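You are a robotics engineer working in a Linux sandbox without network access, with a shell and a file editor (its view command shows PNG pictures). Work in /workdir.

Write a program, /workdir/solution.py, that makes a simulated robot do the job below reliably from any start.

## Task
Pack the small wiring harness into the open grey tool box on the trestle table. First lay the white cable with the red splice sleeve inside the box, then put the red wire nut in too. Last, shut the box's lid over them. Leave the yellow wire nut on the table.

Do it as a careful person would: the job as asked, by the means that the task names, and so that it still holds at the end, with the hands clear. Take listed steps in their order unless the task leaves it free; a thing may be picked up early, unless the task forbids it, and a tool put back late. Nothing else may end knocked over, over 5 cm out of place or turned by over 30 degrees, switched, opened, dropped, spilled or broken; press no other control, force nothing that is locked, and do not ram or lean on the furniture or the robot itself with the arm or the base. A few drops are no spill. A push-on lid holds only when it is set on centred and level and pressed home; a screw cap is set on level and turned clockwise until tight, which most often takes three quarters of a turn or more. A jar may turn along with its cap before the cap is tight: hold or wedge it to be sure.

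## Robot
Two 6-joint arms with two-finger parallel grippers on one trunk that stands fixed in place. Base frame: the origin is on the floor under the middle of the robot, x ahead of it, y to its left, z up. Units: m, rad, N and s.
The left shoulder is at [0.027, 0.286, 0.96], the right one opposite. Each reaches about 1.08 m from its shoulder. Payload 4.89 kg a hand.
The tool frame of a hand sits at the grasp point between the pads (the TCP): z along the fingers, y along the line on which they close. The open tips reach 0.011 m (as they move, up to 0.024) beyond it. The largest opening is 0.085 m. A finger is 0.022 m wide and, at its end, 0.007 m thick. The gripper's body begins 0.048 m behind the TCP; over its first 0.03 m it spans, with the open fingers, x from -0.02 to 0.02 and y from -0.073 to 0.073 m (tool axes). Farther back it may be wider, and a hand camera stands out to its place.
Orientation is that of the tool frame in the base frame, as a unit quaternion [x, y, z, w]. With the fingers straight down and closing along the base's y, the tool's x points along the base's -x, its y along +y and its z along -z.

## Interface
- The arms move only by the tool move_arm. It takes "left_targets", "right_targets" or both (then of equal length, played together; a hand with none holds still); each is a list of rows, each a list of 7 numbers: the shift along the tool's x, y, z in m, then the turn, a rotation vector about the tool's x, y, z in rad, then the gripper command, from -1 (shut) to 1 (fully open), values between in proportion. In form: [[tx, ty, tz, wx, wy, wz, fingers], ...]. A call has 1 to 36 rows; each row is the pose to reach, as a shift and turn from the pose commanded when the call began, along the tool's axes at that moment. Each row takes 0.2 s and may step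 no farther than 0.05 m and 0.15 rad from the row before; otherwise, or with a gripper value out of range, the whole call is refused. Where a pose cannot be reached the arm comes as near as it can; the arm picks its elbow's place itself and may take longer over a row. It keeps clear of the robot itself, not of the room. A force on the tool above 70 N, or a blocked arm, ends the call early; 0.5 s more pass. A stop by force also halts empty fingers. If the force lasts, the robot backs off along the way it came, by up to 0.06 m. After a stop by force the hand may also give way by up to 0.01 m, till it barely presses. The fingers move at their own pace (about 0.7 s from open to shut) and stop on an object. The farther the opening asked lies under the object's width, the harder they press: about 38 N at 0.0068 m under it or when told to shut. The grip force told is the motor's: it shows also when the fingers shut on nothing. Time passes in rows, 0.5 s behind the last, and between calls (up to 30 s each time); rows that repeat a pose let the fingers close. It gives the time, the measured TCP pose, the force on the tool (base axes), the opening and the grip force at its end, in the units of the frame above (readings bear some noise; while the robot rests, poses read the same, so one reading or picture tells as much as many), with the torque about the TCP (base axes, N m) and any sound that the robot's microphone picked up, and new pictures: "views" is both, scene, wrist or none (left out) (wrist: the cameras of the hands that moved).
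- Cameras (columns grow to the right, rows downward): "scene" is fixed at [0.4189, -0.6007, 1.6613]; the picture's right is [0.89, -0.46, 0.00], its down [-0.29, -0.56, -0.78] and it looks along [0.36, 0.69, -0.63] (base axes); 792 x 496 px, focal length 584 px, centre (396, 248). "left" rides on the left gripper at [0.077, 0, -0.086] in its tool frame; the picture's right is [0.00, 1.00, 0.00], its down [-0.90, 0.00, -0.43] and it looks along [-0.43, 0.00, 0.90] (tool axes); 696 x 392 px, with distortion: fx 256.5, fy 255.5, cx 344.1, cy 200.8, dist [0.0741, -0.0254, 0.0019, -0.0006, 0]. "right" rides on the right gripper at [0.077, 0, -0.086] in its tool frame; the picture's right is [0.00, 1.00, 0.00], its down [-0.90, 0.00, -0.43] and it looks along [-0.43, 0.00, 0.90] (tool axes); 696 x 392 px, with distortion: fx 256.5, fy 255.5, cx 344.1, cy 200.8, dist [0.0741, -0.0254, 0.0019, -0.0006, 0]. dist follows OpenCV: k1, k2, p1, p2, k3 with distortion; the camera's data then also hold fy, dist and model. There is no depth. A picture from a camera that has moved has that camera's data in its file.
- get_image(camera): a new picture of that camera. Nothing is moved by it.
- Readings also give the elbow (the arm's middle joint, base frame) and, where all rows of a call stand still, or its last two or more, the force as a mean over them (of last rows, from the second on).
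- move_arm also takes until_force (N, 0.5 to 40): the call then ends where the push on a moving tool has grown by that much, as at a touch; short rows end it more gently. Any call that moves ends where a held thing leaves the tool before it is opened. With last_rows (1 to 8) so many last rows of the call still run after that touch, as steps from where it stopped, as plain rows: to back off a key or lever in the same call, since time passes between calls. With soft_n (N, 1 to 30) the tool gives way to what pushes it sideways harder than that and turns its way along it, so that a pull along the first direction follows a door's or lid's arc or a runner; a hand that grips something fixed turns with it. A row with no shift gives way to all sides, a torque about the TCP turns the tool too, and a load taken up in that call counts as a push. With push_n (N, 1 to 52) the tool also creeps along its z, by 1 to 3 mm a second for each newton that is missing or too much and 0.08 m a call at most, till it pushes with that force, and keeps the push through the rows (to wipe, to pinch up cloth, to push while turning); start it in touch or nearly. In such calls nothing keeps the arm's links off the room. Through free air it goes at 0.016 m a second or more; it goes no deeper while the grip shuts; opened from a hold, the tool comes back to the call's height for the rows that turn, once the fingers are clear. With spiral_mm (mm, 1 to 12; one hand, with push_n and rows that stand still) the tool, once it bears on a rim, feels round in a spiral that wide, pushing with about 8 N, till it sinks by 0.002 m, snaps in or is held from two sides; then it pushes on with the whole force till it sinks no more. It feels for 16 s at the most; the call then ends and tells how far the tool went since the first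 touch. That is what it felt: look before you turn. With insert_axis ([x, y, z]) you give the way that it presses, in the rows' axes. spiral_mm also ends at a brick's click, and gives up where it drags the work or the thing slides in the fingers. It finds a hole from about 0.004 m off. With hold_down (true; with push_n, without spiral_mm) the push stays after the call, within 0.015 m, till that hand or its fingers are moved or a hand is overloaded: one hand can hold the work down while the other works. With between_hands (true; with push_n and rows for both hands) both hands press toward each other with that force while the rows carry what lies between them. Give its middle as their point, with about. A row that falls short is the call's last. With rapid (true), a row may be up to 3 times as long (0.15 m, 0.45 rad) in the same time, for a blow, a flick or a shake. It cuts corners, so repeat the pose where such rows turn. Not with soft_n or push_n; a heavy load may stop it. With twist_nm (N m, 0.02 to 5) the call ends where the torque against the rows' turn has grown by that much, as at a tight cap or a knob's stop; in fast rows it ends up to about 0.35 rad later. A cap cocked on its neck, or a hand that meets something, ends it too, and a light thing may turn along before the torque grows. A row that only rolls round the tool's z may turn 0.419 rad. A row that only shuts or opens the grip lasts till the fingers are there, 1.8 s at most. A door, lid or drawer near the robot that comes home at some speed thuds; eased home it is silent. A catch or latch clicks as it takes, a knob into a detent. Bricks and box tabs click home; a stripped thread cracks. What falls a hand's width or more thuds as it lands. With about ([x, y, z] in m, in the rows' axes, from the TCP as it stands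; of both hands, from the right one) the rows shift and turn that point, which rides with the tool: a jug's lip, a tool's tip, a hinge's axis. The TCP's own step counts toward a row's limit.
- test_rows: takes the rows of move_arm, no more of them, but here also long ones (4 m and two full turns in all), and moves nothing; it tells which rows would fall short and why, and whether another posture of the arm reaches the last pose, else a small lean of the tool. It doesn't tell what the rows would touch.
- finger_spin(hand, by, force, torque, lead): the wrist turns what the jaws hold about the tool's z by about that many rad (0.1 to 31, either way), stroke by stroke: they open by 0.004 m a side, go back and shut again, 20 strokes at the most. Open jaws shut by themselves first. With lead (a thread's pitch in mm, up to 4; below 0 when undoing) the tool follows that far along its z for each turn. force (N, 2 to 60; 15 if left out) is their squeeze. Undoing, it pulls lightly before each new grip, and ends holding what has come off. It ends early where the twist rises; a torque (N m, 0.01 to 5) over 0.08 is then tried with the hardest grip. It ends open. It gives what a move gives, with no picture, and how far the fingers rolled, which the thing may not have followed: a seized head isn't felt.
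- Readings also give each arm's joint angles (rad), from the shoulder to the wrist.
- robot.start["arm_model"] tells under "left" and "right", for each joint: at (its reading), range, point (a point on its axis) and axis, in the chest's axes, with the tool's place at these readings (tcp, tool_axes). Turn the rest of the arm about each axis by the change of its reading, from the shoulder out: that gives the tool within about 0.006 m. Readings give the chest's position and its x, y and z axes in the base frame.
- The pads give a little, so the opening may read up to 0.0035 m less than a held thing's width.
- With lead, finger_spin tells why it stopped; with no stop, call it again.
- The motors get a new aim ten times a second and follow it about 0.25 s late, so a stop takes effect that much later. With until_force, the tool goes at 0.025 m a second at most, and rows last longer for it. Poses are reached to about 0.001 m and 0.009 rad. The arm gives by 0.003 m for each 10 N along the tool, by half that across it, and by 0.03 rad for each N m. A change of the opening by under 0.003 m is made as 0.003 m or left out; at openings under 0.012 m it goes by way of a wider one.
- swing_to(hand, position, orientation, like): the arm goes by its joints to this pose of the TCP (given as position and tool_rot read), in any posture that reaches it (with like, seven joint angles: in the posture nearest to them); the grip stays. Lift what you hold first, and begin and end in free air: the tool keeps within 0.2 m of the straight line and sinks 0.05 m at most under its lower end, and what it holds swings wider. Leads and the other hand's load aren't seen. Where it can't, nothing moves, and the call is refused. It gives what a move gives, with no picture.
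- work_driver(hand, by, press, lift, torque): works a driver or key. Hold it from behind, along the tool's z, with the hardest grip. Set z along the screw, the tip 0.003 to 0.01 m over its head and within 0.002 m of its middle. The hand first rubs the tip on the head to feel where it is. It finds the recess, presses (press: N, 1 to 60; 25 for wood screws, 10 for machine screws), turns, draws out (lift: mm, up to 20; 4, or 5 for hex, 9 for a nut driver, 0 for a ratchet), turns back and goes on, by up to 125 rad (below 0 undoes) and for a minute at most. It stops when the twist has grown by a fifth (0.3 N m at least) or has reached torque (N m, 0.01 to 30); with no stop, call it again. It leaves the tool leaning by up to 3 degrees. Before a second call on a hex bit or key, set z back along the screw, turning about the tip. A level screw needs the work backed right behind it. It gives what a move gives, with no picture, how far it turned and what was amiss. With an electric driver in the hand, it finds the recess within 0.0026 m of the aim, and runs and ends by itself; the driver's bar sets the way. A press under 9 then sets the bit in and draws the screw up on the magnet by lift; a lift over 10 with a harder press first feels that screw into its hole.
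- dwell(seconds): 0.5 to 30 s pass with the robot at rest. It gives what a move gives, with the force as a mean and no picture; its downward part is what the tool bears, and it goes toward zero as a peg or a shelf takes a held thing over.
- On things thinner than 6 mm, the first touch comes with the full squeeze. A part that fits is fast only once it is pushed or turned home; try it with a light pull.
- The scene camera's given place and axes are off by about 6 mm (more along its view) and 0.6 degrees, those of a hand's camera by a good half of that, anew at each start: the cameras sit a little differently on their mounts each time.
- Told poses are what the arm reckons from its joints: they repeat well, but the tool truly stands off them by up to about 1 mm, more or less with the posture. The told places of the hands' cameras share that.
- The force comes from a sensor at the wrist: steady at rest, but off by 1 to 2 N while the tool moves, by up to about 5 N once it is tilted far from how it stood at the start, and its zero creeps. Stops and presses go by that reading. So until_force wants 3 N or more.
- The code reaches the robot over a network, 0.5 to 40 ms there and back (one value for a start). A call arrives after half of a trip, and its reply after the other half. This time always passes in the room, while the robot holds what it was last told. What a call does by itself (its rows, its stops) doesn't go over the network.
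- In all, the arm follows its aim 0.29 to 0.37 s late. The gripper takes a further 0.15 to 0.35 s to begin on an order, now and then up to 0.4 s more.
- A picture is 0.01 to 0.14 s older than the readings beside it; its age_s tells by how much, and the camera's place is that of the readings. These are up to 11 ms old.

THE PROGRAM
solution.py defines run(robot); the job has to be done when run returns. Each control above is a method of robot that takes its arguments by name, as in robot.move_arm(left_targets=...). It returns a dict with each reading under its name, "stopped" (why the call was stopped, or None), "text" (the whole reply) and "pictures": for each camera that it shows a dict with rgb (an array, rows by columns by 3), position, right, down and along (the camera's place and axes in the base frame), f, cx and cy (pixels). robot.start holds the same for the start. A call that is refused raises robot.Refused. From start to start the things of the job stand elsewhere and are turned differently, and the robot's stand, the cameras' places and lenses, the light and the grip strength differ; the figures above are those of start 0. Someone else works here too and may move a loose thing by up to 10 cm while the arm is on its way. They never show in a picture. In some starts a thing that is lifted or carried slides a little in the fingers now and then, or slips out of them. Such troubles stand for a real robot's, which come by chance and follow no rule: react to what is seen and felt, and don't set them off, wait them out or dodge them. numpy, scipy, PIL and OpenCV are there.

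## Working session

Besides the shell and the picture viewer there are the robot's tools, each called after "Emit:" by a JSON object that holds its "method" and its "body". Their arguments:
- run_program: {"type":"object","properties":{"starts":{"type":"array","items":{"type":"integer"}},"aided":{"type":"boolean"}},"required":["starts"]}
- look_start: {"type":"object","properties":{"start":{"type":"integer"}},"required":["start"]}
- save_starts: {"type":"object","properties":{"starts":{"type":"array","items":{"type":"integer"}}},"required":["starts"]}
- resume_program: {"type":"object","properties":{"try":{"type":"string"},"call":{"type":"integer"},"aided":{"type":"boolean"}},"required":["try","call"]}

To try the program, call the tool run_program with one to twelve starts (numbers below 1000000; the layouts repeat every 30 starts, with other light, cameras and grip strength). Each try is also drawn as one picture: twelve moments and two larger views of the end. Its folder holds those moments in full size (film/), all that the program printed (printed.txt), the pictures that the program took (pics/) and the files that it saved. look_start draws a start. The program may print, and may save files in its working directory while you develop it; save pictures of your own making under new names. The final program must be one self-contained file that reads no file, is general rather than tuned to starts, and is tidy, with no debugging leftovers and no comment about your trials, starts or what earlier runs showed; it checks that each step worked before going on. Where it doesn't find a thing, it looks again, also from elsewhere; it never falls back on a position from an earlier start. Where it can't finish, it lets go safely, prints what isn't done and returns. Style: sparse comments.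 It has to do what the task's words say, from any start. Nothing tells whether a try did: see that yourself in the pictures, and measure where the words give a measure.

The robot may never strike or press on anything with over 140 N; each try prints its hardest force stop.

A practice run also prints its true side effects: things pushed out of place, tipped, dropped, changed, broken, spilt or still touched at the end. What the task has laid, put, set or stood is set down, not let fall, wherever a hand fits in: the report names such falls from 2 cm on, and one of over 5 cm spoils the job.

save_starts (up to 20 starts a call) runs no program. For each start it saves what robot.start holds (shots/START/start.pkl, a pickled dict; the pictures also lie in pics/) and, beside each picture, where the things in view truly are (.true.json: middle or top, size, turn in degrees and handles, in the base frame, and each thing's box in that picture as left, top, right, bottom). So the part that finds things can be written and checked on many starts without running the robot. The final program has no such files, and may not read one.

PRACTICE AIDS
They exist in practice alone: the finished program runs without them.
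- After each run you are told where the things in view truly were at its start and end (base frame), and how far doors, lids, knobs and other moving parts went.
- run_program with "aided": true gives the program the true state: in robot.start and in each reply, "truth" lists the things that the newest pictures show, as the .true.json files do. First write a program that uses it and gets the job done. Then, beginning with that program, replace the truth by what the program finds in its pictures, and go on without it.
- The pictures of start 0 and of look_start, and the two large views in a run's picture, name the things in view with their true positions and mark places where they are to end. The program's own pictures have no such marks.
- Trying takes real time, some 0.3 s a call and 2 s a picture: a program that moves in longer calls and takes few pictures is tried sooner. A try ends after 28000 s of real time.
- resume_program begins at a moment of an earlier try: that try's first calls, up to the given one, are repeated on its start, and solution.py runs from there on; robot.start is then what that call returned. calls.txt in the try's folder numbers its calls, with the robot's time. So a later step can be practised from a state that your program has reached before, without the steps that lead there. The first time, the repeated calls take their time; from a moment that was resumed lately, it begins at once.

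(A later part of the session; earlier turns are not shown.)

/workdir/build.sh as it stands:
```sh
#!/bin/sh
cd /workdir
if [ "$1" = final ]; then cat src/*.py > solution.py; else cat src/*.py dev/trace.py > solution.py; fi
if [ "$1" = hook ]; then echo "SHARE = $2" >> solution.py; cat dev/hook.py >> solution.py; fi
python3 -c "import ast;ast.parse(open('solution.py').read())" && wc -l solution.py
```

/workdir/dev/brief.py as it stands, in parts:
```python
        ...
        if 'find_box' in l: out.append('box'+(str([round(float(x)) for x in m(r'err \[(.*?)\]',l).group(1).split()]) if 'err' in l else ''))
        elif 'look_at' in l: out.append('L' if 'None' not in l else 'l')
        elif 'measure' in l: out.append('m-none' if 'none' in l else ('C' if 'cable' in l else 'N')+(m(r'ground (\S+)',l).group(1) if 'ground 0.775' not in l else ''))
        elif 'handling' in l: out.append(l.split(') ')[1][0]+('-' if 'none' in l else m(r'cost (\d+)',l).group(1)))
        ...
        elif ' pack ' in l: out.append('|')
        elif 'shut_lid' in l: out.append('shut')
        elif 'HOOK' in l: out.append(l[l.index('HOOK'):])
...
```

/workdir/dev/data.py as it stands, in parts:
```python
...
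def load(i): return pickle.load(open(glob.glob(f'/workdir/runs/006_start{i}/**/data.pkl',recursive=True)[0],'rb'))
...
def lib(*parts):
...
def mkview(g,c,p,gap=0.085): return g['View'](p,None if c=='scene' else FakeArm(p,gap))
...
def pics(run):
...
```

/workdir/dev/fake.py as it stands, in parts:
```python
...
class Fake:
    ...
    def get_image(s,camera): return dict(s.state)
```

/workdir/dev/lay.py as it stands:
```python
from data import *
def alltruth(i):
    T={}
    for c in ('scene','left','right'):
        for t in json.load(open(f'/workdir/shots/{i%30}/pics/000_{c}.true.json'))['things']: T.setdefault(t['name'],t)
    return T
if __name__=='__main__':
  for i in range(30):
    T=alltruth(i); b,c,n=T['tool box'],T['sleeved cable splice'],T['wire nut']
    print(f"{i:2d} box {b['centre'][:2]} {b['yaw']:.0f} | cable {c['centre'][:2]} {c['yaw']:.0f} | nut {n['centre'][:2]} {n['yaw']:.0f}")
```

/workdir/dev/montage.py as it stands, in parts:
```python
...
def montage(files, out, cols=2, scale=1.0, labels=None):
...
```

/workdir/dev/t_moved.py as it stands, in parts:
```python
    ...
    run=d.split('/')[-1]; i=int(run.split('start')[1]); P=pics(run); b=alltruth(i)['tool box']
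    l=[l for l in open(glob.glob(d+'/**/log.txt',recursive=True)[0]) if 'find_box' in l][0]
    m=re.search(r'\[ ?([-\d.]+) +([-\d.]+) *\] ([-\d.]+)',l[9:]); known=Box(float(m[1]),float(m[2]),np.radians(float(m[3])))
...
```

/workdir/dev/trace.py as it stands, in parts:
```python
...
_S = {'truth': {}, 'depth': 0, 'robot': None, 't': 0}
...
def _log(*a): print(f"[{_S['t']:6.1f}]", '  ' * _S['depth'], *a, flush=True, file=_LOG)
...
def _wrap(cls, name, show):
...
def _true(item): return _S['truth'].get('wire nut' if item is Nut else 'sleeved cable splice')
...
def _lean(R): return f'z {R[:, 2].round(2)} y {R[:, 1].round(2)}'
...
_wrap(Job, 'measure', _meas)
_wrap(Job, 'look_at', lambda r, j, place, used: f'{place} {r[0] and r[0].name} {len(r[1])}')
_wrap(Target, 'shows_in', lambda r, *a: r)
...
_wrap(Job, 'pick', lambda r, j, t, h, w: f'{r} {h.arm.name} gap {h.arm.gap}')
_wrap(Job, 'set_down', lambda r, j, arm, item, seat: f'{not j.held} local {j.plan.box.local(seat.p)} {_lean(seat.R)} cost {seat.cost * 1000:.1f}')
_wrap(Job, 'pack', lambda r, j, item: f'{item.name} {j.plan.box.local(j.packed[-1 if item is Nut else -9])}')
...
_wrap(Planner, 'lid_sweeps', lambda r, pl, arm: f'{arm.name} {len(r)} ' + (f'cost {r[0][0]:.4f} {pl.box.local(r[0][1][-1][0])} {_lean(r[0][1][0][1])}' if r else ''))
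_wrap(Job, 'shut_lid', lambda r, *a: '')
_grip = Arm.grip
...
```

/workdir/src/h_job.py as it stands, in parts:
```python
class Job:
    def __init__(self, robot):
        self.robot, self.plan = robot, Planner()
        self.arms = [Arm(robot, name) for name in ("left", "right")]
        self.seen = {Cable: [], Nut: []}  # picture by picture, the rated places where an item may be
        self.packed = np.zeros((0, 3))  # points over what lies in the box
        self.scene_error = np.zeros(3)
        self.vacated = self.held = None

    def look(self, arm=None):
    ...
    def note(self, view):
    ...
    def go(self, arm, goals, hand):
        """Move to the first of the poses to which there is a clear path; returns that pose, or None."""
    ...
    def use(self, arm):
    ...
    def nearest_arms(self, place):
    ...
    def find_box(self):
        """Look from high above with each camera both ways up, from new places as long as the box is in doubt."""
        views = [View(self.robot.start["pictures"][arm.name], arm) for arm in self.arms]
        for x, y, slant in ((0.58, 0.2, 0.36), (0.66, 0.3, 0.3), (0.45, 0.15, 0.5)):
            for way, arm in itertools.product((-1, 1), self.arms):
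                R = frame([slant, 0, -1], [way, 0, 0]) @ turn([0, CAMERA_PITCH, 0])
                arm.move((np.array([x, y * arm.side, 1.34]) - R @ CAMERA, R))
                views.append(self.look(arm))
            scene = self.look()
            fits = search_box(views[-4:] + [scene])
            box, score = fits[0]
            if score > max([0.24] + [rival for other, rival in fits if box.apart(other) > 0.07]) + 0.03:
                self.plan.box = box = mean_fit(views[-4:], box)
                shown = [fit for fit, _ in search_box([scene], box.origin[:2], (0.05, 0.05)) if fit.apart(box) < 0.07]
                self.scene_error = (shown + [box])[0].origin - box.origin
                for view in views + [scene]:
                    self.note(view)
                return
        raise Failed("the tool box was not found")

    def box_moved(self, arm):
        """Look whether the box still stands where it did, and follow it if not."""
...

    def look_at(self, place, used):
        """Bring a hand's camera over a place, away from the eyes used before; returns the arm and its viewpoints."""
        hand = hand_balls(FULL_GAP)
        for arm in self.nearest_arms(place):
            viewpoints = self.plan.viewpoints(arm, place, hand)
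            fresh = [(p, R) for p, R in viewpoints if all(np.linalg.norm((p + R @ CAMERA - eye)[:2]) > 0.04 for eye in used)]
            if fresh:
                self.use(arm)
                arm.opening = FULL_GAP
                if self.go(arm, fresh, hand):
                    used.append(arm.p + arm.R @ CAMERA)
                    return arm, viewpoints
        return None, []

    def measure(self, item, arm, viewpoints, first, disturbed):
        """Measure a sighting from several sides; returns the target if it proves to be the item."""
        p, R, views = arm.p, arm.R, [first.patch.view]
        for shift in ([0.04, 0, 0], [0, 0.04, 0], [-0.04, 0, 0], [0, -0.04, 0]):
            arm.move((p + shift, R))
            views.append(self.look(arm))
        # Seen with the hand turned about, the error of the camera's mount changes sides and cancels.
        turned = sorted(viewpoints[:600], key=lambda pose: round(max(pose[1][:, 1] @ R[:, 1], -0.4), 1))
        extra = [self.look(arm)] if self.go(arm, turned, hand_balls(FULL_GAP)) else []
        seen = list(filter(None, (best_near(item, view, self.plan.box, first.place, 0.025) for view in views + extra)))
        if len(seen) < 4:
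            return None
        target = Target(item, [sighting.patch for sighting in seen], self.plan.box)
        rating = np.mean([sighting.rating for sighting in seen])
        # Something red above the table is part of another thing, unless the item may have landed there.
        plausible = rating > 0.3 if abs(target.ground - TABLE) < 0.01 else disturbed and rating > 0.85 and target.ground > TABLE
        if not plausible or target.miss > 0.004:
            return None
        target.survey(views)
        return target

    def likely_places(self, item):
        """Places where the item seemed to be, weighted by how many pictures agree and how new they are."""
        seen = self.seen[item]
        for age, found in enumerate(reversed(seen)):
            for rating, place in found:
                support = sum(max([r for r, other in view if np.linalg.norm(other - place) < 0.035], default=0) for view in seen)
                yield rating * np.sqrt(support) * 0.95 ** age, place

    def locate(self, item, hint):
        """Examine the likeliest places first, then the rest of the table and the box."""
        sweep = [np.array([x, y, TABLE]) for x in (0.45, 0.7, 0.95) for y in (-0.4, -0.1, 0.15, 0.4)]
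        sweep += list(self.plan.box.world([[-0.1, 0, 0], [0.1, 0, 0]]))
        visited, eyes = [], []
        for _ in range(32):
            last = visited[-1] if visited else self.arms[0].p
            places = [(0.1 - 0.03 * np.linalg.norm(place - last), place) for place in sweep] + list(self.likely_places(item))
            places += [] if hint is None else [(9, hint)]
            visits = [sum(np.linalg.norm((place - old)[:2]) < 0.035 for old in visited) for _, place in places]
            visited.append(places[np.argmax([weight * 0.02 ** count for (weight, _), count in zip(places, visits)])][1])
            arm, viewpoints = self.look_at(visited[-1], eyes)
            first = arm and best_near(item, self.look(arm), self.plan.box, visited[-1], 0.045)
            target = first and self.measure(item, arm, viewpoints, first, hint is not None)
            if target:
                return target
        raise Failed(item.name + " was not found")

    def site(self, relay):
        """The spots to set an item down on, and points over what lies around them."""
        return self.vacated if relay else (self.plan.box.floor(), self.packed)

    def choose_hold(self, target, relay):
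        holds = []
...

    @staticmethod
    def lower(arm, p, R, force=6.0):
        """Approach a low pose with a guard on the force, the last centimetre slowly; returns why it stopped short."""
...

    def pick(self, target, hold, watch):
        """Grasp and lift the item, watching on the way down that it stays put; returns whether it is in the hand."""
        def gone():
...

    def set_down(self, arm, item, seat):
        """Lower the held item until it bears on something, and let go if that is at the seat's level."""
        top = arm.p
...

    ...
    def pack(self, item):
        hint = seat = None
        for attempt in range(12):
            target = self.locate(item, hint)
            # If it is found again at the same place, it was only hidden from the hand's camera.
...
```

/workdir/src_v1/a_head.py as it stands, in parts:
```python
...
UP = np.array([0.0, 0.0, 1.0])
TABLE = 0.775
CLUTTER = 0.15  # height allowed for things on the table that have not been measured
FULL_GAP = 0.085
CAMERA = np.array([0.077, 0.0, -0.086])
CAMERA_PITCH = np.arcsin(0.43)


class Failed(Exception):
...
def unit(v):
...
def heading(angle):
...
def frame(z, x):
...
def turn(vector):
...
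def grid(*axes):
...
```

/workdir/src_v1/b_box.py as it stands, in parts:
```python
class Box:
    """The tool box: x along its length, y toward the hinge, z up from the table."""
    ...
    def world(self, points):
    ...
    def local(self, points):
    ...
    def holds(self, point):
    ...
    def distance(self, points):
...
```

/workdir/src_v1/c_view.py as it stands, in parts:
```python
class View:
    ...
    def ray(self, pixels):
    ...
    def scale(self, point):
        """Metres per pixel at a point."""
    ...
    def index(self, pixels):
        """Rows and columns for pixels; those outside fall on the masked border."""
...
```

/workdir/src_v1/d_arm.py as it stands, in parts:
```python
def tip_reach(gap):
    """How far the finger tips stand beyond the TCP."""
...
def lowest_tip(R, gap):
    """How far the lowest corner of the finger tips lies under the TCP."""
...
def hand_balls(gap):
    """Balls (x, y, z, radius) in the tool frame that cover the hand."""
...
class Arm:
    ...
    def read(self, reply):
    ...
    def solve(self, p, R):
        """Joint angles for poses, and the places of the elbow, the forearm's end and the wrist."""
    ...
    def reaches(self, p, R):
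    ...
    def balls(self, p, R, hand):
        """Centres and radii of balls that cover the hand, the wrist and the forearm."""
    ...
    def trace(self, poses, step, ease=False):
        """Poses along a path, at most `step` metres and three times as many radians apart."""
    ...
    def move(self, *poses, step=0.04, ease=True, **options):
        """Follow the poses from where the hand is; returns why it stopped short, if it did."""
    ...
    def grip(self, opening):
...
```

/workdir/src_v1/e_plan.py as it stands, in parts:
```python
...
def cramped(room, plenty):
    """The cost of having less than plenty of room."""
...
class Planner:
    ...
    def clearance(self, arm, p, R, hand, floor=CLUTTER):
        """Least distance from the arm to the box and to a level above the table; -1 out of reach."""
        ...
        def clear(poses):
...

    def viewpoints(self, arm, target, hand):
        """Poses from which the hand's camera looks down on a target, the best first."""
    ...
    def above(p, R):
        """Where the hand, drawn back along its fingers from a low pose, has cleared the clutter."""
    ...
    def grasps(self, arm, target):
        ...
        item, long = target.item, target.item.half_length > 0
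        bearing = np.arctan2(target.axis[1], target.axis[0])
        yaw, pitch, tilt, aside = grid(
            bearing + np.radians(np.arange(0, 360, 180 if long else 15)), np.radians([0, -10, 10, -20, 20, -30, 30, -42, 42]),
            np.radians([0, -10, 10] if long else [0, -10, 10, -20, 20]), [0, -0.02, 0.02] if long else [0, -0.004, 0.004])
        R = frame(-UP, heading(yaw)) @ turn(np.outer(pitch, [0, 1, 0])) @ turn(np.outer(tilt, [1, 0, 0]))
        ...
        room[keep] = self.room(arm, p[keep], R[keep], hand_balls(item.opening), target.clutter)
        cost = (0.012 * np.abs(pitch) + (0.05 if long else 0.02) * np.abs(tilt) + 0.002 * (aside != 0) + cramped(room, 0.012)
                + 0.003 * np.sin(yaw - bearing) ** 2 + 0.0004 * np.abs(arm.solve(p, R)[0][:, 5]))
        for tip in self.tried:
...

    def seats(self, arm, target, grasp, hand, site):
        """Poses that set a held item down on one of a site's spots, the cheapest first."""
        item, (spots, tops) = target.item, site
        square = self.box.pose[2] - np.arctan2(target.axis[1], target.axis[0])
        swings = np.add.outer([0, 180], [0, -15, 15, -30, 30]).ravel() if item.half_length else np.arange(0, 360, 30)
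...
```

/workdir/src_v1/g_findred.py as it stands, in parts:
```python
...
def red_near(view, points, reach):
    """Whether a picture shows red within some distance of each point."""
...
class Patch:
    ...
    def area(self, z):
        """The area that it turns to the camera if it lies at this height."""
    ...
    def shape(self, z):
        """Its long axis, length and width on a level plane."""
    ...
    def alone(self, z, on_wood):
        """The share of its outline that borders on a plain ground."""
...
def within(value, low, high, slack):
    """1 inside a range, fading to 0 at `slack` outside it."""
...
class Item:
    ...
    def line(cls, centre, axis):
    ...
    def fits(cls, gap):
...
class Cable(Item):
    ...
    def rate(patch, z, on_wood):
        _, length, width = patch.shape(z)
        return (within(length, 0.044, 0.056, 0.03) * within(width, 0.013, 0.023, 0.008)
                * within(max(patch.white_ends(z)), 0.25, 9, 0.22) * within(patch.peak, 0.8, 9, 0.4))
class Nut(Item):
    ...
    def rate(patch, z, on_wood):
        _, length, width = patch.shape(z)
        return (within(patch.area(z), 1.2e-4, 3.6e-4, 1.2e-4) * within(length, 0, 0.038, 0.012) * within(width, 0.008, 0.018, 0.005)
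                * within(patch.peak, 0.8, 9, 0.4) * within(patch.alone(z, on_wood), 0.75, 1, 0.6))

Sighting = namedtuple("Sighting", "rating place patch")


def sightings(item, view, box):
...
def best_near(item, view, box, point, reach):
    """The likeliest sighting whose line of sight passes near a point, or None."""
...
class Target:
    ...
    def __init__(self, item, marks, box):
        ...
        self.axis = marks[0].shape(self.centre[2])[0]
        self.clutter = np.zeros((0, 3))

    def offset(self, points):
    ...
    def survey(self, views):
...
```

```bash
cd /workdir; python3 - <<'E'
def edit(p):
    global s,path
    path=p; s=open(p).read()
def save(): open(path,'w').write(s)
def rep(a,b):
    global s
    assert s.count(a)==1,a
    s=s.replace(a,b)
def span(a,b,new):
    global s
    i=s.index(a); j=s.index(b,i) if b else len(s); s=s[:i]+new+s[j:]

edit('src/g_findred.py')
rep("within(patch.area(z), 1.2e-4, 3.6e-4, 1.2e-4) * within(length, 0, 0.038, 0.012) * within(width, 0.008, 0.018, 0.005)",
    "within(patch.area(z), 1.2e-4, 5.6e-4, 1.2e-4) * within(length, 0, 0.038, 0.012) * within(width, 0.008, 0.025, 0.005)")
save()

edit('src/e_plan.py')
span('    def viewpoints(','    @staticmethod\n    def above','''    def viewpoints(self, arm, target, hand, higher=0.0):
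        """Poses from which the hand's camera looks down on a target, the best first."""
        height, slant, bearing, roll, raised = grid(
            higher + np.array([0.31, 0.35, 0.41]), np.radians([0, 10, 20, 30, 42]), np.radians(np.arange(0, 360, 45)),
            np.radians(np.arange(0, 360, 20)), np.radians([0, 12]))
        eye = np.r_[target[:2], TABLE] + height[:, None] * (UP + np.tan(slant)[:, None] * heading(bearing))
        R = frame(target - eye, heading(roll)) @ turn(np.outer(CAMERA_PITCH - raised, [0, 1, 0]))
        p = eye - R @ CAMERA
        centres, radii = arm.balls(p, R, hand)
        fit = (np.abs(centres[..., 1]) + radii).max(1) < SIDEWAYS
        for shift in STEREO:
            keep = np.flatnonzero(fit)
            fit[keep] = self.clearance(arm, p[keep] + shift, R[keep], hand) > 0.02
        sight = eye[:, None] + np.linspace(0, 0.9, 30)[:, None] * (target - eye)[:, None]
        fit &= self.box.distance(sight).min(1) > 0.004
        effort = np.abs(arm.solve(p, R)[0][:, 5] - arm.solve(arm.p, arm.R)[0][5])
        cost = 2 * slant + 4 * height + 0.06 * effort + 0.5 * np.arccos(-R[:, 2, 2])
        return [(p[i], R[i]) for i in np.argsort(cost) if fit[i]]

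''')
rep("np.radians([0, -10, 10] if long else [0, -10, 10, -20, 20])","np.radians([0] if long else [0, -10, 10, -20, 20])")
rep("(0.05 if long else 0.02) * np.abs(tilt)","0.02 * (1 + len(self.tried)) * np.abs(tilt)")
rep('''    def seats(self, arm''','''    def rakes(self, arm, target):
        """Strokes on which the shut fingers draw an item out into the open: (start, end, orientation), the best first."""
        def free(points):
            clutter = np.linalg.norm((points[..., None, :] - target.clutter)[..., :2], axis=-1).min(-1, initial=0.1)
            return np.minimum(self.box.distance(points), clutter)

        ways = heading(target.bearing + np.radians([90, 270] if target.item.half_length else np.arange(0, 360, 45)))
        gains = free(target.centre + 0.05 * ways) - free(target.centre)
        way, lean, pitch, roll, behind = grid(
            np.flatnonzero(gains > 0.01), np.radians(np.arange(0, 41, 5)), np.radians([0, -20, 20]),
            np.radians(np.arange(0, 360, 45)), [0.022, 0.016, 0.01])
        away = ways[way]
        R = frame(np.tan(pitch)[:, None] * np.cross(UP, away) - np.tan(lean)[:, None] * away - UP, heading(target.bearing + roll))
        start = target.centre - behind[:, None] * away - tip_reach(0) * R[..., 2]
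        start[:, 2] = target.ground + 0.002 + lowest_tip(R, 0)
        end = start + (behind[:, None] + 0.04) * away
        fit = arm.reaches(start, R) & arm.reaches(end, R) & arm.reaches(self.above(start, R), R)
        room = np.full(len(R), -1.0)
        room[fit] = np.min([self.room(arm, p[fit], R[fit], hand_balls(0), target.clutter) for p in (start, end)], 0)
        cost = 0.02 * lean + 0.01 * np.abs(pitch) + cramped(room, 0.008) - 0.5 * behind - gains[way]
        return [(start[i], end[i], R[i]) for i in np.argsort(cost) if room[i] > -0.002]

    def seats(self, arm''')
rep('''        bearing = np.arctan2(target.axis[1], target.axis[0])
        yaw, pitch, tilt, aside = grid(
            bearing + np.radians''','''        yaw, pitch, tilt, aside = grid(
            target.bearing + np.radians''')
rep("np.sin(yaw - bearing)","np.sin(yaw - target.bearing)")
rep("self.box.pose[2] - np.arctan2(target.axis[1], target.axis[0])","self.box.pose[2] - target.bearing")
save()

edit('src/g_findred.py')
rep('''        self.clutter = np.zeros((0, 3))
''','''        self.bearing = np.arctan2(self.axis[1], self.axis[0])
        self.clutter = np.zeros((0, 3))
''')
s=s.rstrip('\n')+'\n\n\n'
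save()

edit('src/a_head.py')
rep('''FULL_GAP = 0.085
''','''SIDEWAYS = 0.58  # how far to a side an arm may go in order to look
FULL_GAP = 0.085
''')
rep('''CAMERA_PITCH = np.arcsin(0.43)
''','''CAMERA_PITCH = np.arcsin(0.43)
STEREO = 0.04 * np.array([[1, 0, 0], [0, 1, 0], [-1, 0, 0], [0, -1, 0]])
''')
save()

edit('src/h_job.py')
rep("def look_at(self, place, used):","def look_at(self, place, used, higher):")
rep("self.plan.viewpoints(arm, place, hand)","self.plan.viewpoints(arm, place, hand, higher)")
rep("for shift in ([0.04, 0, 0], [0, 0.04, 0], [-0.04, 0, 0], [0, -0.04, 0]):","for shift in STEREO:")
span('    def locate(','    def site(','''    def locate(self, item, hint, looks):
        """Examine the likeliest places first, then look over the table and the box from higher up."""
        sweep = [np.array([x, y, TABLE]) for x in (0.45, 0.7, 0.95) for y in (-0.4, -0.1, 0.15, 0.4)]
        sweep += list(self.plan.box.world([[-0.1, 0, 0], [0.1, 0, 0]]))
        visited, eyes = [], []
        for _ in range(looks):
            last = visited[-1] if visited else self.arms[0].p
            options = [(0.1 - 0.03 * np.linalg.norm(place - last), place, 0.17) for place in sweep]
            options += [(weight, place, 0) for weight, place in self.likely_places(item)]
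            options += [] if hint is None else [(9, hint, 0)]
            visits = [sum(np.linalg.norm((place - old)[:2]) < 0.035 for old in visited) for _, place, _ in options]
            _, place, higher = options[np.argmax([option[0] * 0.02 ** count for option, count in zip(options, visits)])]
            visited.append(place)
            arm, viewpoints = self.look_at(place, eyes, higher)
            first = arm and best_near(item, self.look(arm), self.plan.box, place, 0.045)
            target = first and not higher and self.measure(item, arm, viewpoints, first, hint is not None)
            if target:
                return target
        return None

''')
span('    def set_down(','    @staticmethod\n    def lid_height','''    def rake(self, target):
        """Draw an item away from what keeps the open hand from it; returns where it should lie then."""
        for arm in self.nearest_arms(target.centre):
            for start, end, R in self.plan.rakes(arm, target)[:3]:
                self.use(arm)
                arm.opening = 0
                if self.go(arm, [(self.plan.above(start, R), R)], hand_balls(0)):
                    self.lower(arm, start, R)
                    arm.shift(end - start, step=0.003, ease=False, until_force=8.0)
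                    arm.move((self.plan.above(arm.p, R), R), step=0.02)
                    return target.centre + 0.04 * unit(end - start)
        return target.centre

    def set_down(self, arm, item, seat):
        """Lower the held item until it bears on something, and let go at the seat's level; returns whether it did."""
        top, laid = arm.p, False
        for force in (6.0, 12.0):
            self.lower(arm, seat.p + 0.002 * seat.R[:, 2], seat.R, force)
            laid = item.fits(arm.gap) and arm.p[2] < seat.p[2] + 0.012
            if laid or not item.fits(arm.gap):
                self.held = None
                arm.grip(item.opening)
                break
        arm.move((top, seat.R), step=0.02)
        return laid

    def place(self, target, hold, relay):
        """Carry the item to a seat and set it down; returns the seat, or None if the item slipped on the way."""
        item, arm = target.item, hold.arm
        for attempt in range(5):
            seats = self.plan.seats(arm, target, hold.grasp, hold.hand, self.site(relay))[attempt:]
            tops = [(self.plan.above(seat.p, seat.R), seat.R) for seat in seats]
            top = self.go(arm, tops, hold.hand)
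            if item.fits(arm.gap) and not self.box_moved(arm) and top:
                seat = next(seat for seat, other in zip(seats, tops) if other is top)
                if self.set_down(arm, item, seat):
                    return seat
            if not (self.held and item.fits(arm.gap)):
                self.held = None
                return None
        raise Failed(item.name + " could not be set down")

    def pack(self, item):
        hint = seat = None
        for attempt in range(14):
            laid = seat and self.plan.box.holds(seat.centre)
            target = self.locate(item, hint, 5 if laid else 32)
            if not target:
                if laid:
                    break
                raise Failed(item.name + " was not found")
            # If it is found again at the same place, it was only hidden from the hand's camera.
            watch = hint is None or np.linalg.norm(target.centre - hint) > 0.005
            hint, axis, seat = target.centre, target.axis, None
            inside = self.plan.box.holds(hint) and target.ground < TABLE + 0.02
            # What has fallen into the box is laid down anew, if a hand can get at it.
            hold = None if inside and (laid or attempt > 7) else self.choose_hold(target, False)
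            if inside and not hold:
                break
            # Where no hand can do it all, one hand brings the item to where the last one lay.
            relay = bool(self.vacated and not hold)
            hold = hold or relay and self.choose_hold(target, True)
            self.seen[item].clear()
            if not hold:
                hint = self.rake(target)
            elif self.pick(target, hold, watch):
                seat = self.place(target, hold, relay)
                hint, axis = (seat.centre, seat.axis) if seat else (np.r_[hold.arm.p[:2], TABLE], axis)
                self.seen[item].clear()
                seen = seat and best_near(item, self.look(hold.arm), self.plan.box, hint, 0.04)
                if seen and self.plan.box.holds(seen.place):
                    hint = seen.place
                    if not inside:
                        self.vacated = np.array([[*target.centre[:2], target.ground]]), target.clutter
                    break
        else:
            raise Failed(item.name + " could not be picked up")
        self.packed = np.vstack([self.packed, item.line(hint, axis) + 0.015 * UP])

''')
rep('''        hint = seat = None
        for attempt in range(14):''','''        hint = seat = None
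        self.plan.tried.clear()
        for attempt in range(14):''')
save()

edit('dev/trace.py')
rep("lambda r, j, place, used: f'{place}","lambda r, j, place, used, higher: f'{place} {higher}")
rep("f'{not j.held} local","f'{r} local")
rep("_wrap(Job, 'shut_lid'","_wrap(Job, 'rake', lambda r, j, t: f'{r}')\n_wrap(Planner, 'rakes', lambda r, pl, arm, t: f'{arm.name} {len(r)} ' + (f'{r[0][0]} {r[0][1]} {_lean(r[0][2])}' if r else ''))\n_wrap(Job, 'shut_lid'")
save()
edit('dev/brief.py')
rep("        elif 'shut_lid'","        elif ' rake ' in l: out.append('RAKE')\n        elif 'shut_lid'")
rep("elif 'measure' in l:","elif ' measure ' in l:")
rep("out.append('L' if 'None' not in l else 'l')","out.append('l' if 'None' in l else 'H' if '0.17 ' in l.split(']')[2] else 'L')")
rep("'m-none' if 'none' in l else","'m-none' if 'ground' not in l else")
save()
E
cat > dev/hook.py <<'E'

# ---- dev hook: open the fingers on the way, to try the recovery ----
_rng = np.random.default_rng()
_place = Job.place
def _drop(job, target, hold, relay):
    arm, item, box = hold.arm, target.item, job.plan.box
    todo = DROPS[item is Nut]
    if todo:
        (x0, x1), (y0, y1), (a0, a1) = todo.pop(0)
        s = np.sign(box.local(_S.setdefault('first', target.centre))[0])
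        for _ in range(30):
            place = box.world([s * _rng.uniform(x0, x1), _rng.uniform(y0, y1), 0.2])
            T = turn(UP * (box.pose[2] - target.bearing + np.radians(_rng.uniform(a0, a1) + 180 * _rng.integers(2))))
            goal = (place, T @ hold.grasp[1])
            if job.plan.clearance(arm, *goal, hold.hand) > 0.005 and job.go(arm, [goal], hold.hand): break
            if not item.fits(arm.gap): break
        at = box.local(arm.p).round(2)
        arm.grip(0.03); arm.grip(0); job.held = None
        job.robot.get_image(camera='scene'); job.robot.get_image(camera=arm.name)
        t = _true(item)
        _log(f"HOOK{at[:2]}->{box.local(t['centre']).round(3)}y{(t['yaw'] - np.degrees(box.pose[2]) + 90) % 180 - 90:.0f}t{t['tilt']:.0f}")
        return None
    return _place(job, target, hold, relay)
Job.place = _drop
E
sed -i 's/SHARE = /DROPS = /' build.sh; ./build.sh hook "[[((.23,.25),(-.03,.03),(80,100)), ((.14,.27),(-.03,.03),(-50,50)), ((.14,.27),(-.03,.03),(-50,50))], [((.1,.18),(-.05,.05),(0,180))]]"
cat > dev/t_fp.py <<'E'
from data import *
from lay import alltruth
import re
g=lib(); Box=g['Box']; out=[]; crops=[]
for d in sorted(glob.glob('/workdir/runs/01[2-6]_*')):
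    run=d.split('/')[-1]; i=int(run.split('start')[1]); T=alltruth(i); b=T['tool box']; box=Box(*b['centre'][:2],np.radians(b['yaw']))
    for n,c,p in pics(run)[:12]:
        v=mkview(g,c,p)
        for s in g['sightings'](g['Nut'],v,box):
            if np.linalg.norm(s.place[:2]-T['wire nut']['centre'][:2])>0.05 and s.rating>0.3 and np.linalg.norm(s.place[:2])<1.3:
                x,y=s.patch.middle.astype(int); im=cv2.copyMakeBorder(v.rgb.astype(np.uint8)[:,:,::-1],20,20,20,20,0)[y:y+40,x:x+40]
                out.append((s.rating,run,n,c,cv2.resize(im,None,fx=3,fy=3,interpolation=cv2.INTER_CUBIC),s.patch.area(0.782)))
out.sort(key=lambda o:-o[0]); print(len(out),sum(o[5]>4e-4 for o in out))
montage([o[4] for o in out[:40]],'/workdir/view/a.png',10,1,[f'{o[0]:.2f} {o[5]*1e4:.1f}' for o in out[:40]])
E
cd dev; python3 t_fp.py
```

```text
1303 solution.py
266 87
```

View /workdir/view/a.png

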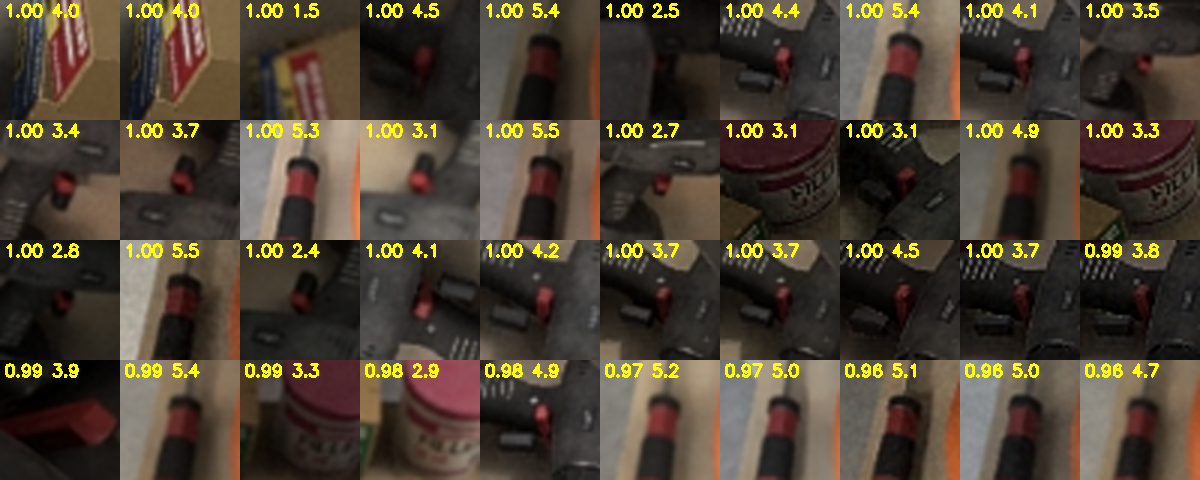

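```bash
cd /workdir/dev; cat > t_ring.py <<'E'
from data import *
from lay import alltruth
import re
g=lib(); Box=g['Box']; out=[]
for d in sorted(glob.glob('/workdir/runs/01[1-6]_*'))[int(sys.argv[1])::2]:
    run=d.split('/')[-1]; i=int(run.split('start')[1]); T=alltruth(i); b=T['tool box']; box=Box(*b['centre'][:2],np.radians(b['yaw']))
    L=glob.glob(d+'/**/log.txt',recursive=True)
    places=[np.array(T['wire nut']['centre'][:2])]
    cables=[np.array(T['sleeved cable splice']['centre'][:2])]
    for l in open(L[0]) if L else []:
        m=re.search(r'measure.*(nut|cable) \[(.*?)\]',l)
        if m: (places if m[1]=='nut' else cables).append(np.array(m[2].split()[:2],float))
    for n,c,p in pics(run):
        if n==0: continue
        v=mkview(g,c,p)
        if c!='scene' and v.eye[2]<1.05: continue
        for s in g['sightings'](g['Nut'],v,box):
            pa=s.patch
            if np.linalg.norm(s.place[:2])>1.3 or box.holds(s.place): continue
            dist=np.linalg.norm(v.eye-s.place); near=dist<0.47 and pa.ray[2]<-0.75
            true=min(np.linalg.norm(s.place[:2]-q) for q in places)<(0.02 if near else 0.04)
            x,y=pa.middle.astype(int); im=cv2.copyMakeBorder(v.rgb.astype(np.uint8)[:,:,::-1],24,24,24,24,0)[y:y+48,x:x+48]
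            reach = max(2.0, 0.004 / v.scale(s.place)); spokes = g['heading'](np.linspace(0, 2 * np.pi, 24, endpoint=False))[:, :2]
            rim = pa.pixels[(pa.pixels @ spokes.T).argmax(0)]
            rings=[v.index(rim + (k*reach + 1) * spokes) for k in (1,1.7)]
            out.append(dict(run=run,n=n,c=c,near=near,true=true,rating=s.rating,im=im,area=pa.area(0.782),shape=pa.shape(0.782)[1:],peak=pa.peak,place=s.place,
                own=np.median(v.log[v.index(pa.pixels)],0),own80=np.percentile(v.log[v.index(pa.pixels)],80,axis=0),around=[v.log[r] for r in rings],clear=[v.clear[r] for r in rings]))
pickle.dump(out,open(f'/workdir/view/ring{sys.argv[1]}.pkl','wb')); print(len(out))
E
python3 t_ring.py 0 & python3 t_ring.py 1; wait
cat > t_ring2.py <<'E'
from data import *
np.set_printoptions(precision=2,suppress=True,linewidth=200)
O=sum([pickle.load(open(f'/workdir/view/ring{k}.pkl','rb')) for k in (0,1)],[])
for o in O:
    a=o['around'][0]; o['f']=[np.percentile(a[:,0]-o['own'][0],15),np.percentile(a[:,0],15)-np.percentile(a[:,0],75),np.percentile(a[:,0]-a[:,2],15),np.percentile(a[:,1]-o['own'][1],15)]
for near in (1,0):
  for true in (1,0):
    A=np.array([o['f'] for o in O if o['near']==near and o['true']==true and o['rating']>0.3]); print(near,true,len(A)); print(np.percentile(A,[0,1,5,25,50,75,95,99,100],axis=0).T)
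T=sorted([o for o in O if o['near'] and o['true'] and o['rating']>0.3],key=lambda o:o['f'][0])[:20]
F=sorted([o for o in O if o['near'] and not o['true'] and o['rating']>0.3],key=lambda o:-o['f'][0])[:40]
montage([cv2.resize(o['im'],None,fx=2.5,fy=2.5,interpolation=cv2.INTER_CUBIC) for o in T+F],'/workdir/view/a.png',10,1,[f"{o['f'][0]:.2f} {o['rating']:.1f}" for o in T+F])
E
python3 t_ring2.py
```

```text
820
776
1 1 315
[[-0.7  -0.64 -0.45 -0.27 -0.12 -0.02  0.13  0.19  0.29]
 [-0.8  -0.73 -0.61 -0.42 -0.32 -0.22 -0.08 -0.05 -0.03]
 [ 0.04  0.19  0.2   0.26  0.31  0.4   0.54  0.55  0.56]
 [-0.17 -0.12  0.19  0.41  0.55  0.67  0.86  0.97  1.12]]
1 0 95
[[-1.5  -1.29 -1.24 -0.97 -0.8  -0.61 -0.28 -0.01  0.01]
 [-1.89 -1.87 -1.58 -0.99 -0.52 -0.31 -0.17 -0.09 -0.09]
 [-0.03  0.    0.02  0.08  0.12  0.19  0.33  0.38  0.61]
 [-0.88 -0.81 -0.54 -0.38 -0.15  0.09  0.36  0.48  0.73]]
0 1 230
[[-1.09 -1.04 -0.37 -0.06  0.06  0.17  0.34  0.44  0.49]
 [-1.85 -1.71 -0.84 -0.4  -0.28 -0.18 -0.09 -0.05 -0.04]
 [-0.81 -0.69 -0.02  0.22  0.28  0.34  0.42  0.45  0.47]
 [-0.34  0.12  0.31  0.61  0.74  0.89  1.08  1.19  1.2 ]]
0 0 516
[[-1.61 -1.17 -1.02 -0.77 -0.45 -0.08  0.26  0.56  0.94]
 [-2.08 -1.72 -1.51 -0.98 -0.6  -0.36 -0.19 -0.12 -0.06]
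 [-0.1  -0.02  0.03  0.1   0.15  0.23  0.36  0.44  0.58]
 [-1.02 -0.57 -0.42 -0.16  0.13  0.39  0.74  0.99  1.39]]
```

View /workdir/view/a.png

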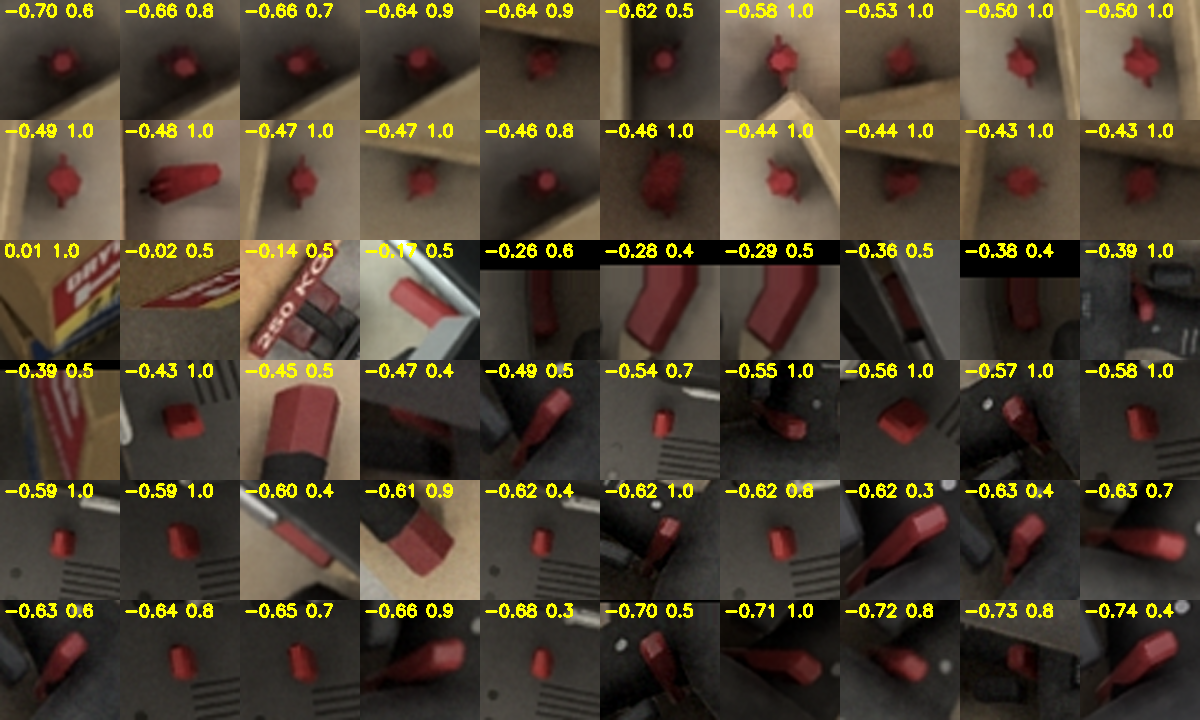

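```bash
cd /workdir; cat > dev/ed.py <<'E'
S={}
def edit(p): S['p']=p; S['s']=open(p).read()
def save(): open(S['p'],'w').write(S['s'])
def rep(a,b):
    assert S['s'].count(a)==1,(S['s'].count(a),a)
    S['s']=S['s'].replace(a,b); save()
def span(a,b,new):
    s=S['s']; i=s.index(a); j=s.index(b,i) if b else len(s); S['s']=s[:i]+new+s[j:]; save()
E
python3 - <<'E'
import sys; sys.path.insert(0,'dev')
from ed import *
edit('src/g_findred.py')
span('''        _, length, width = patch.shape(z)
        return (within(patch.area(z), 1.2e-4, 5.6e-4''','\n\nSighting =','''        """On its side it shows larger, like the end of a red handle: then it must lie quite free."""
        (_, length, width), area, alone = patch.shape(z), patch.area(z), patch.alone(z, on_wood)
        upright = within(area, 1.2e-4, 3.6e-4, 1.2e-4) * within(width, 0.008, 0.018, 0.005) * within(alone, 0.75, 1, 0.6)
        lying = within(area, 2.4e-4, 5.6e-4, 1.2e-4) * within(width, 0.008, 0.025, 0.005) * within(alone, 0.92, 1, 0.17)
        return max(upright, lying) * within(length, 0, 0.038, 0.012) * within(patch.peak, 0.8, 9, 0.4)
''')
edit('src/h_job.py')
rep('''        self.scene_error = np.zeros(3)
''','''        self.first_views, self.scene_error = [], np.zeros(3)
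''')
rep('''                for view in views + [scene]:
                    self.note(view)
''','''                self.first_views = views + [scene]
                for view in self.first_views:
                    self.note(view)
''')
rep("def measure(self, item, arm, viewpoints, first, disturbed):","def measure(self, item, arm, viewpoints, first, home):")
span("        rating = np.mean([sighting.rating for sighting in seen])","        target.survey(views)",'''        if target.miss > 0.004 or np.mean([sighting.rating for sighting in seen]) < 0.3 or self.foreign(target, home):
            return None
''')
rep('''    def likely_places(self, item):''','''    def foreign(self, target, home):
        """Whether a red spot is part of another thing; `home` is where the item was first found, if it has been."""
        if home is None or np.linalg.norm(target.centre - home) < 0.03:
            return abs(target.ground - TABLE) > 0.01
        there_before = sum(red_near(view, target.centre[None], 0.008)[0] for view in self.first_views) > 1
        return there_before or target.ground < TABLE - 0.03

    def likely_places(self, item):''')
rep("def locate(self, item, hint, looks):","def locate(self, item, hint, home, looks):")
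rep("first, hint is not None)","first, home)")
rep("        hint = seat = None\n","        home = hint = seat = None\n")
rep("self.locate(item, hint, 5 if laid else 32)","self.locate(item, hint, home, 5 if laid else 32)")
rep("            hint, axis, seat = target.centre, target.axis, None\n","            hint, axis, seat = target.centre, target.axis, None\n            home = hint if home is None else home\n")
E
./build.sh hook "[[((.23,.25),(-.03,.03),(80,100)), ((.14,.27),(-.03,.03),(-50,50)), ((.14,.27),(-.03,.03),(-50,50))], [((.1,.18),(-.05,.05),(0,180))]]"
cd dev; cat > t_old.py <<'E'
from data import *
from lay import alltruth
g=lib(); Box=g['Box']
import collections
R=collections.defaultdict(list)
for d in sorted(glob.glob('/workdir/runs/01[2-6]_*')):
    run=d.split('/')[-1]; i=int(run.split('start')[1]); T=alltruth(i)
    P=pics(run); k=[j for j,(n,c,p) in enumerate(P) if c=='scene' and n>0][0]
    V=[mkview(g,c,p) for n,c,p in P[:k+1] if not (n==0 and c=='scene')]
    for name in T:
        if any(w in name for w in ('switch','trigger','wire nut','screwdriver')): R[name].append(int(sum(g['red_near'](v,np.array(T[name]['centre'])[None],0.008)[0] for v in V)))
for k,v in R.items(): print(k,v)
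print(list(T))
E
python3 t_old.py; python3 t_fp.py
```

```text
1311 solution.py
wire nut [6, 6, 6, 6, 7, 6, 6, 6, 6, 4, 6, 5, 5, 6, 6, 3, 5, 6, 3, 6, 4, 7, 7, 6, 4, 6, 5]
['sleeved cable splice', 'tool box', 'wire nut', 'tool box lid']
188 15
```

View /workdir/view/a.png

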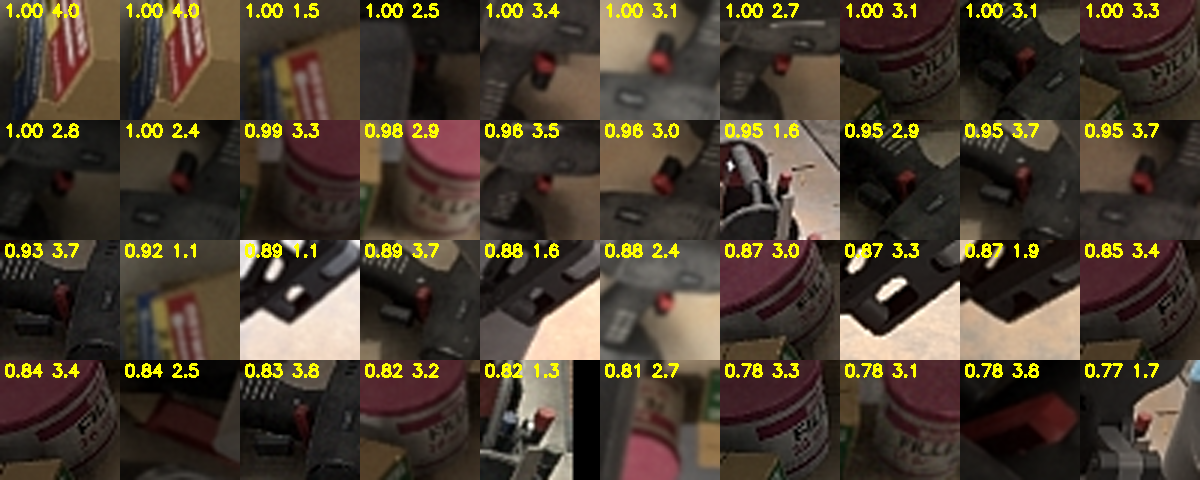

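Emit:
{"method": "run_program", "body": {"starts": [157,153,171], "aided": true}}

```text
start 157: the program ran to its end; ended at 674 s after 258 calls; force stops 0; side effects: splice red was dropped, not set down; sleeved cable splice was let fall 9 cm into its place; picture: runs/017_start157/film.png
truly, at the start (base frame, m): sleeved cable splice middle [0.686, 0.339, 0.78], turned 125.0 degrees; tool box middle [0.69, -0.15, 0.836], turned -90.0 degrees; wire nut middle [0.977, 0.232, 0.788], turned 70.0 degrees; tool box lid middle [0.865, -0.15, 0.992], turned to 105.0 degrees (shut 0.0, open 105.0)
truly, at the end (base frame, m): sleeved cable splice middle [0.696, 0.012, 0.784], turned -170.0 degrees; tool box middle [0.692, -0.149, 0.836], turned -91.0 degrees; wire nut middle [0.691, -0.05, 0.786], turned -175.0 degrees; tool box lid middle [0.691, -0.149, 0.942], turned to -0.0 degrees (shut 0.0, open 105.0)
truly, parts that move: tool box lid turns from 0 (shut) to 105 (open) degrees: 105 at the start, -0 to 105 on the way, -0 at the end; screw gun chuck turns from 0 (shut) to 360 (open) degrees: -0 at the start, -0 to -0 on the way, -0 at the end; screw gun direction switch slides from 0 (shut) to 8 (open) mm: 0 at the start, 0 to 0 on the way, 0 at the end; third cleat screw slides from 0 (shut) to 16 (open) mm: -0 at the start, -0 to -0 on the way, -0 at the end; screw gun trigger slides from 0 (shut) to 8 (open) mm: -0 at the start, -0 to -0 on the way, -0 at the end; second cleat screw slides from 0 (shut) to 10 (open) mm: 0 at the start, 0 to 0 on the way, 0 at the end; pack five release button turns from 0 (shut) to 12 (open) degrees: -0 at the start, -0 to -0 on the way, -0 at the end; first cleat screw slides from 0 (shut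) to 10 (open) mm: 0 at the start, 0 to 0 on the way, 0 at the end

start 153: the program ran to its end; ended at 386 s after 185 calls; force stops 0; side effects: splice red was dropped, not set down; sleeved cable splice was let fall 16 cm into its place; picture: runs/017_start153/film.png
truly, at the start (base frame, m): sleeved cable splice middle [0.758, 0.26, 0.78], turned 152.0 degrees; tool box middle [0.74, -0.2, 0.836], turned -90.0 degrees; wire nut middle [0.884, 0.238, 0.788], turned -138.0 degrees; tool box lid middle [0.915, -0.2, 0.992], turned to 105.0 degrees (shut 0.0, open 105.0)
truly, at the end (base frame, m): sleeved cable splice middle [0.735, 0.012, 0.781], turned 2.0 degrees; tool box middle [0.74, -0.2, 0.837], turned -90.0 degrees; wire nut middle [0.884, 0.238, 0.788], turned -138.0 degrees; tool box lid middle [0.915, -0.2, 0.992], turned to 105.0 degrees (shut 0.0, open 105.0)
truly, parts that move: tool box lid turns from 0 (shut) to 105 (open) degrees: 105 at the start, 105 to 105 on the way, 105 at the end; screw gun chuck turns from 0 (shut) to 360 (open) degrees: -0 at the start, -0 to -0 on the way, -0 at the end; screw gun direction switch slides from 0 (shut) to 8 (open) mm: 0 at the start, 0 to 0 on the way, 0 at the end; screw gun trigger slides from 0 (shut) to 8 (open) mm: -0 at the start, -0 to -0 on the way, -0 at the end; third cleat screw slides from 0 (shut) to 16 (open) mm: -0 at the start, -0 to -0 on the way, -0 at the end; pack five release button turns from 0 (shut) to 12 (open) degrees: -0 at the start, -0 to -0 on the way, -0 at the end; second cleat screw slides from 0 (shut) to 10 (open) mm: 0 at the start, 0 to 0 on the way, 0 at the end; first cleat screw slides from 0 (shut) to 10 (open) mm: 0 at the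 start, 0 to 0 on the way, 0 at the end
Not done: lay the cable in the box, put the red wire nut in, shut the lid (the cable was not found)

start 171: the program ran to its end; ended at 686 s after 269 calls; force stops 0; side effects: none; picture: runs/017_start171/film.png
truly, at the start (base frame, m): sleeved cable splice middle [0.452, -0.062, 0.78], turned -50.0 degrees; tool box middle [0.861, -0.032, 0.836], turned 5.0 degrees; wire nut middle [0.501, 0.143, 0.788], turned 64.0 degrees; tool box lid middle [0.845, 0.142, 0.992], turned to 105.0 degrees (shut 0.0, open 105.0)
truly, at the end (base frame, m): tool box middle [0.86, -0.034, 0.836], turned 5.0 degrees; tool box lid middle [0.86, -0.035, 0.942], turned to -0.0 degrees (shut 0.0, open 105.0); mesh tape roll middle [0.34, 0.48, 0.851], turned 90.0 degrees
truly, parts that move: tool box lid turns from 0 (shut) to 105 (open) degrees: 105 at the start, -0 to 105 on the way, -0 at the end; screw gun chuck turns from 0 (shut) to 360 (open) degrees: -0 at the start, -0 to -0 on the way, -0 at the end; second cleat screw slides from 0 (shut) to 10 (open) mm: 0 at the start, 0 to 0 on the way, 0 at the end; first cleat screw slides from 0 (shut) to 10 (open) mm: 0 at the start, 0 to 0 on the way, 0 at the end; third cleat screw slides from 0 (shut) to 16 (open) mm: -0 at the start, -0 to -0 on the way, -0 at the end; screw gun direction switch slides from 0 (shut) to 8 (open) mm: 0 at the start, 0 to 0 on the way, 0 at the end; screw gun trigger slides from 0 (shut) to 8 (open) mm: -0 at the start, -0 to -0 on the way, -0 at the end; pack five release button turns from 0 (shut) to 12 (open) degrees: -0 at the start, -0 to -0 on the way, -0 at the end
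```

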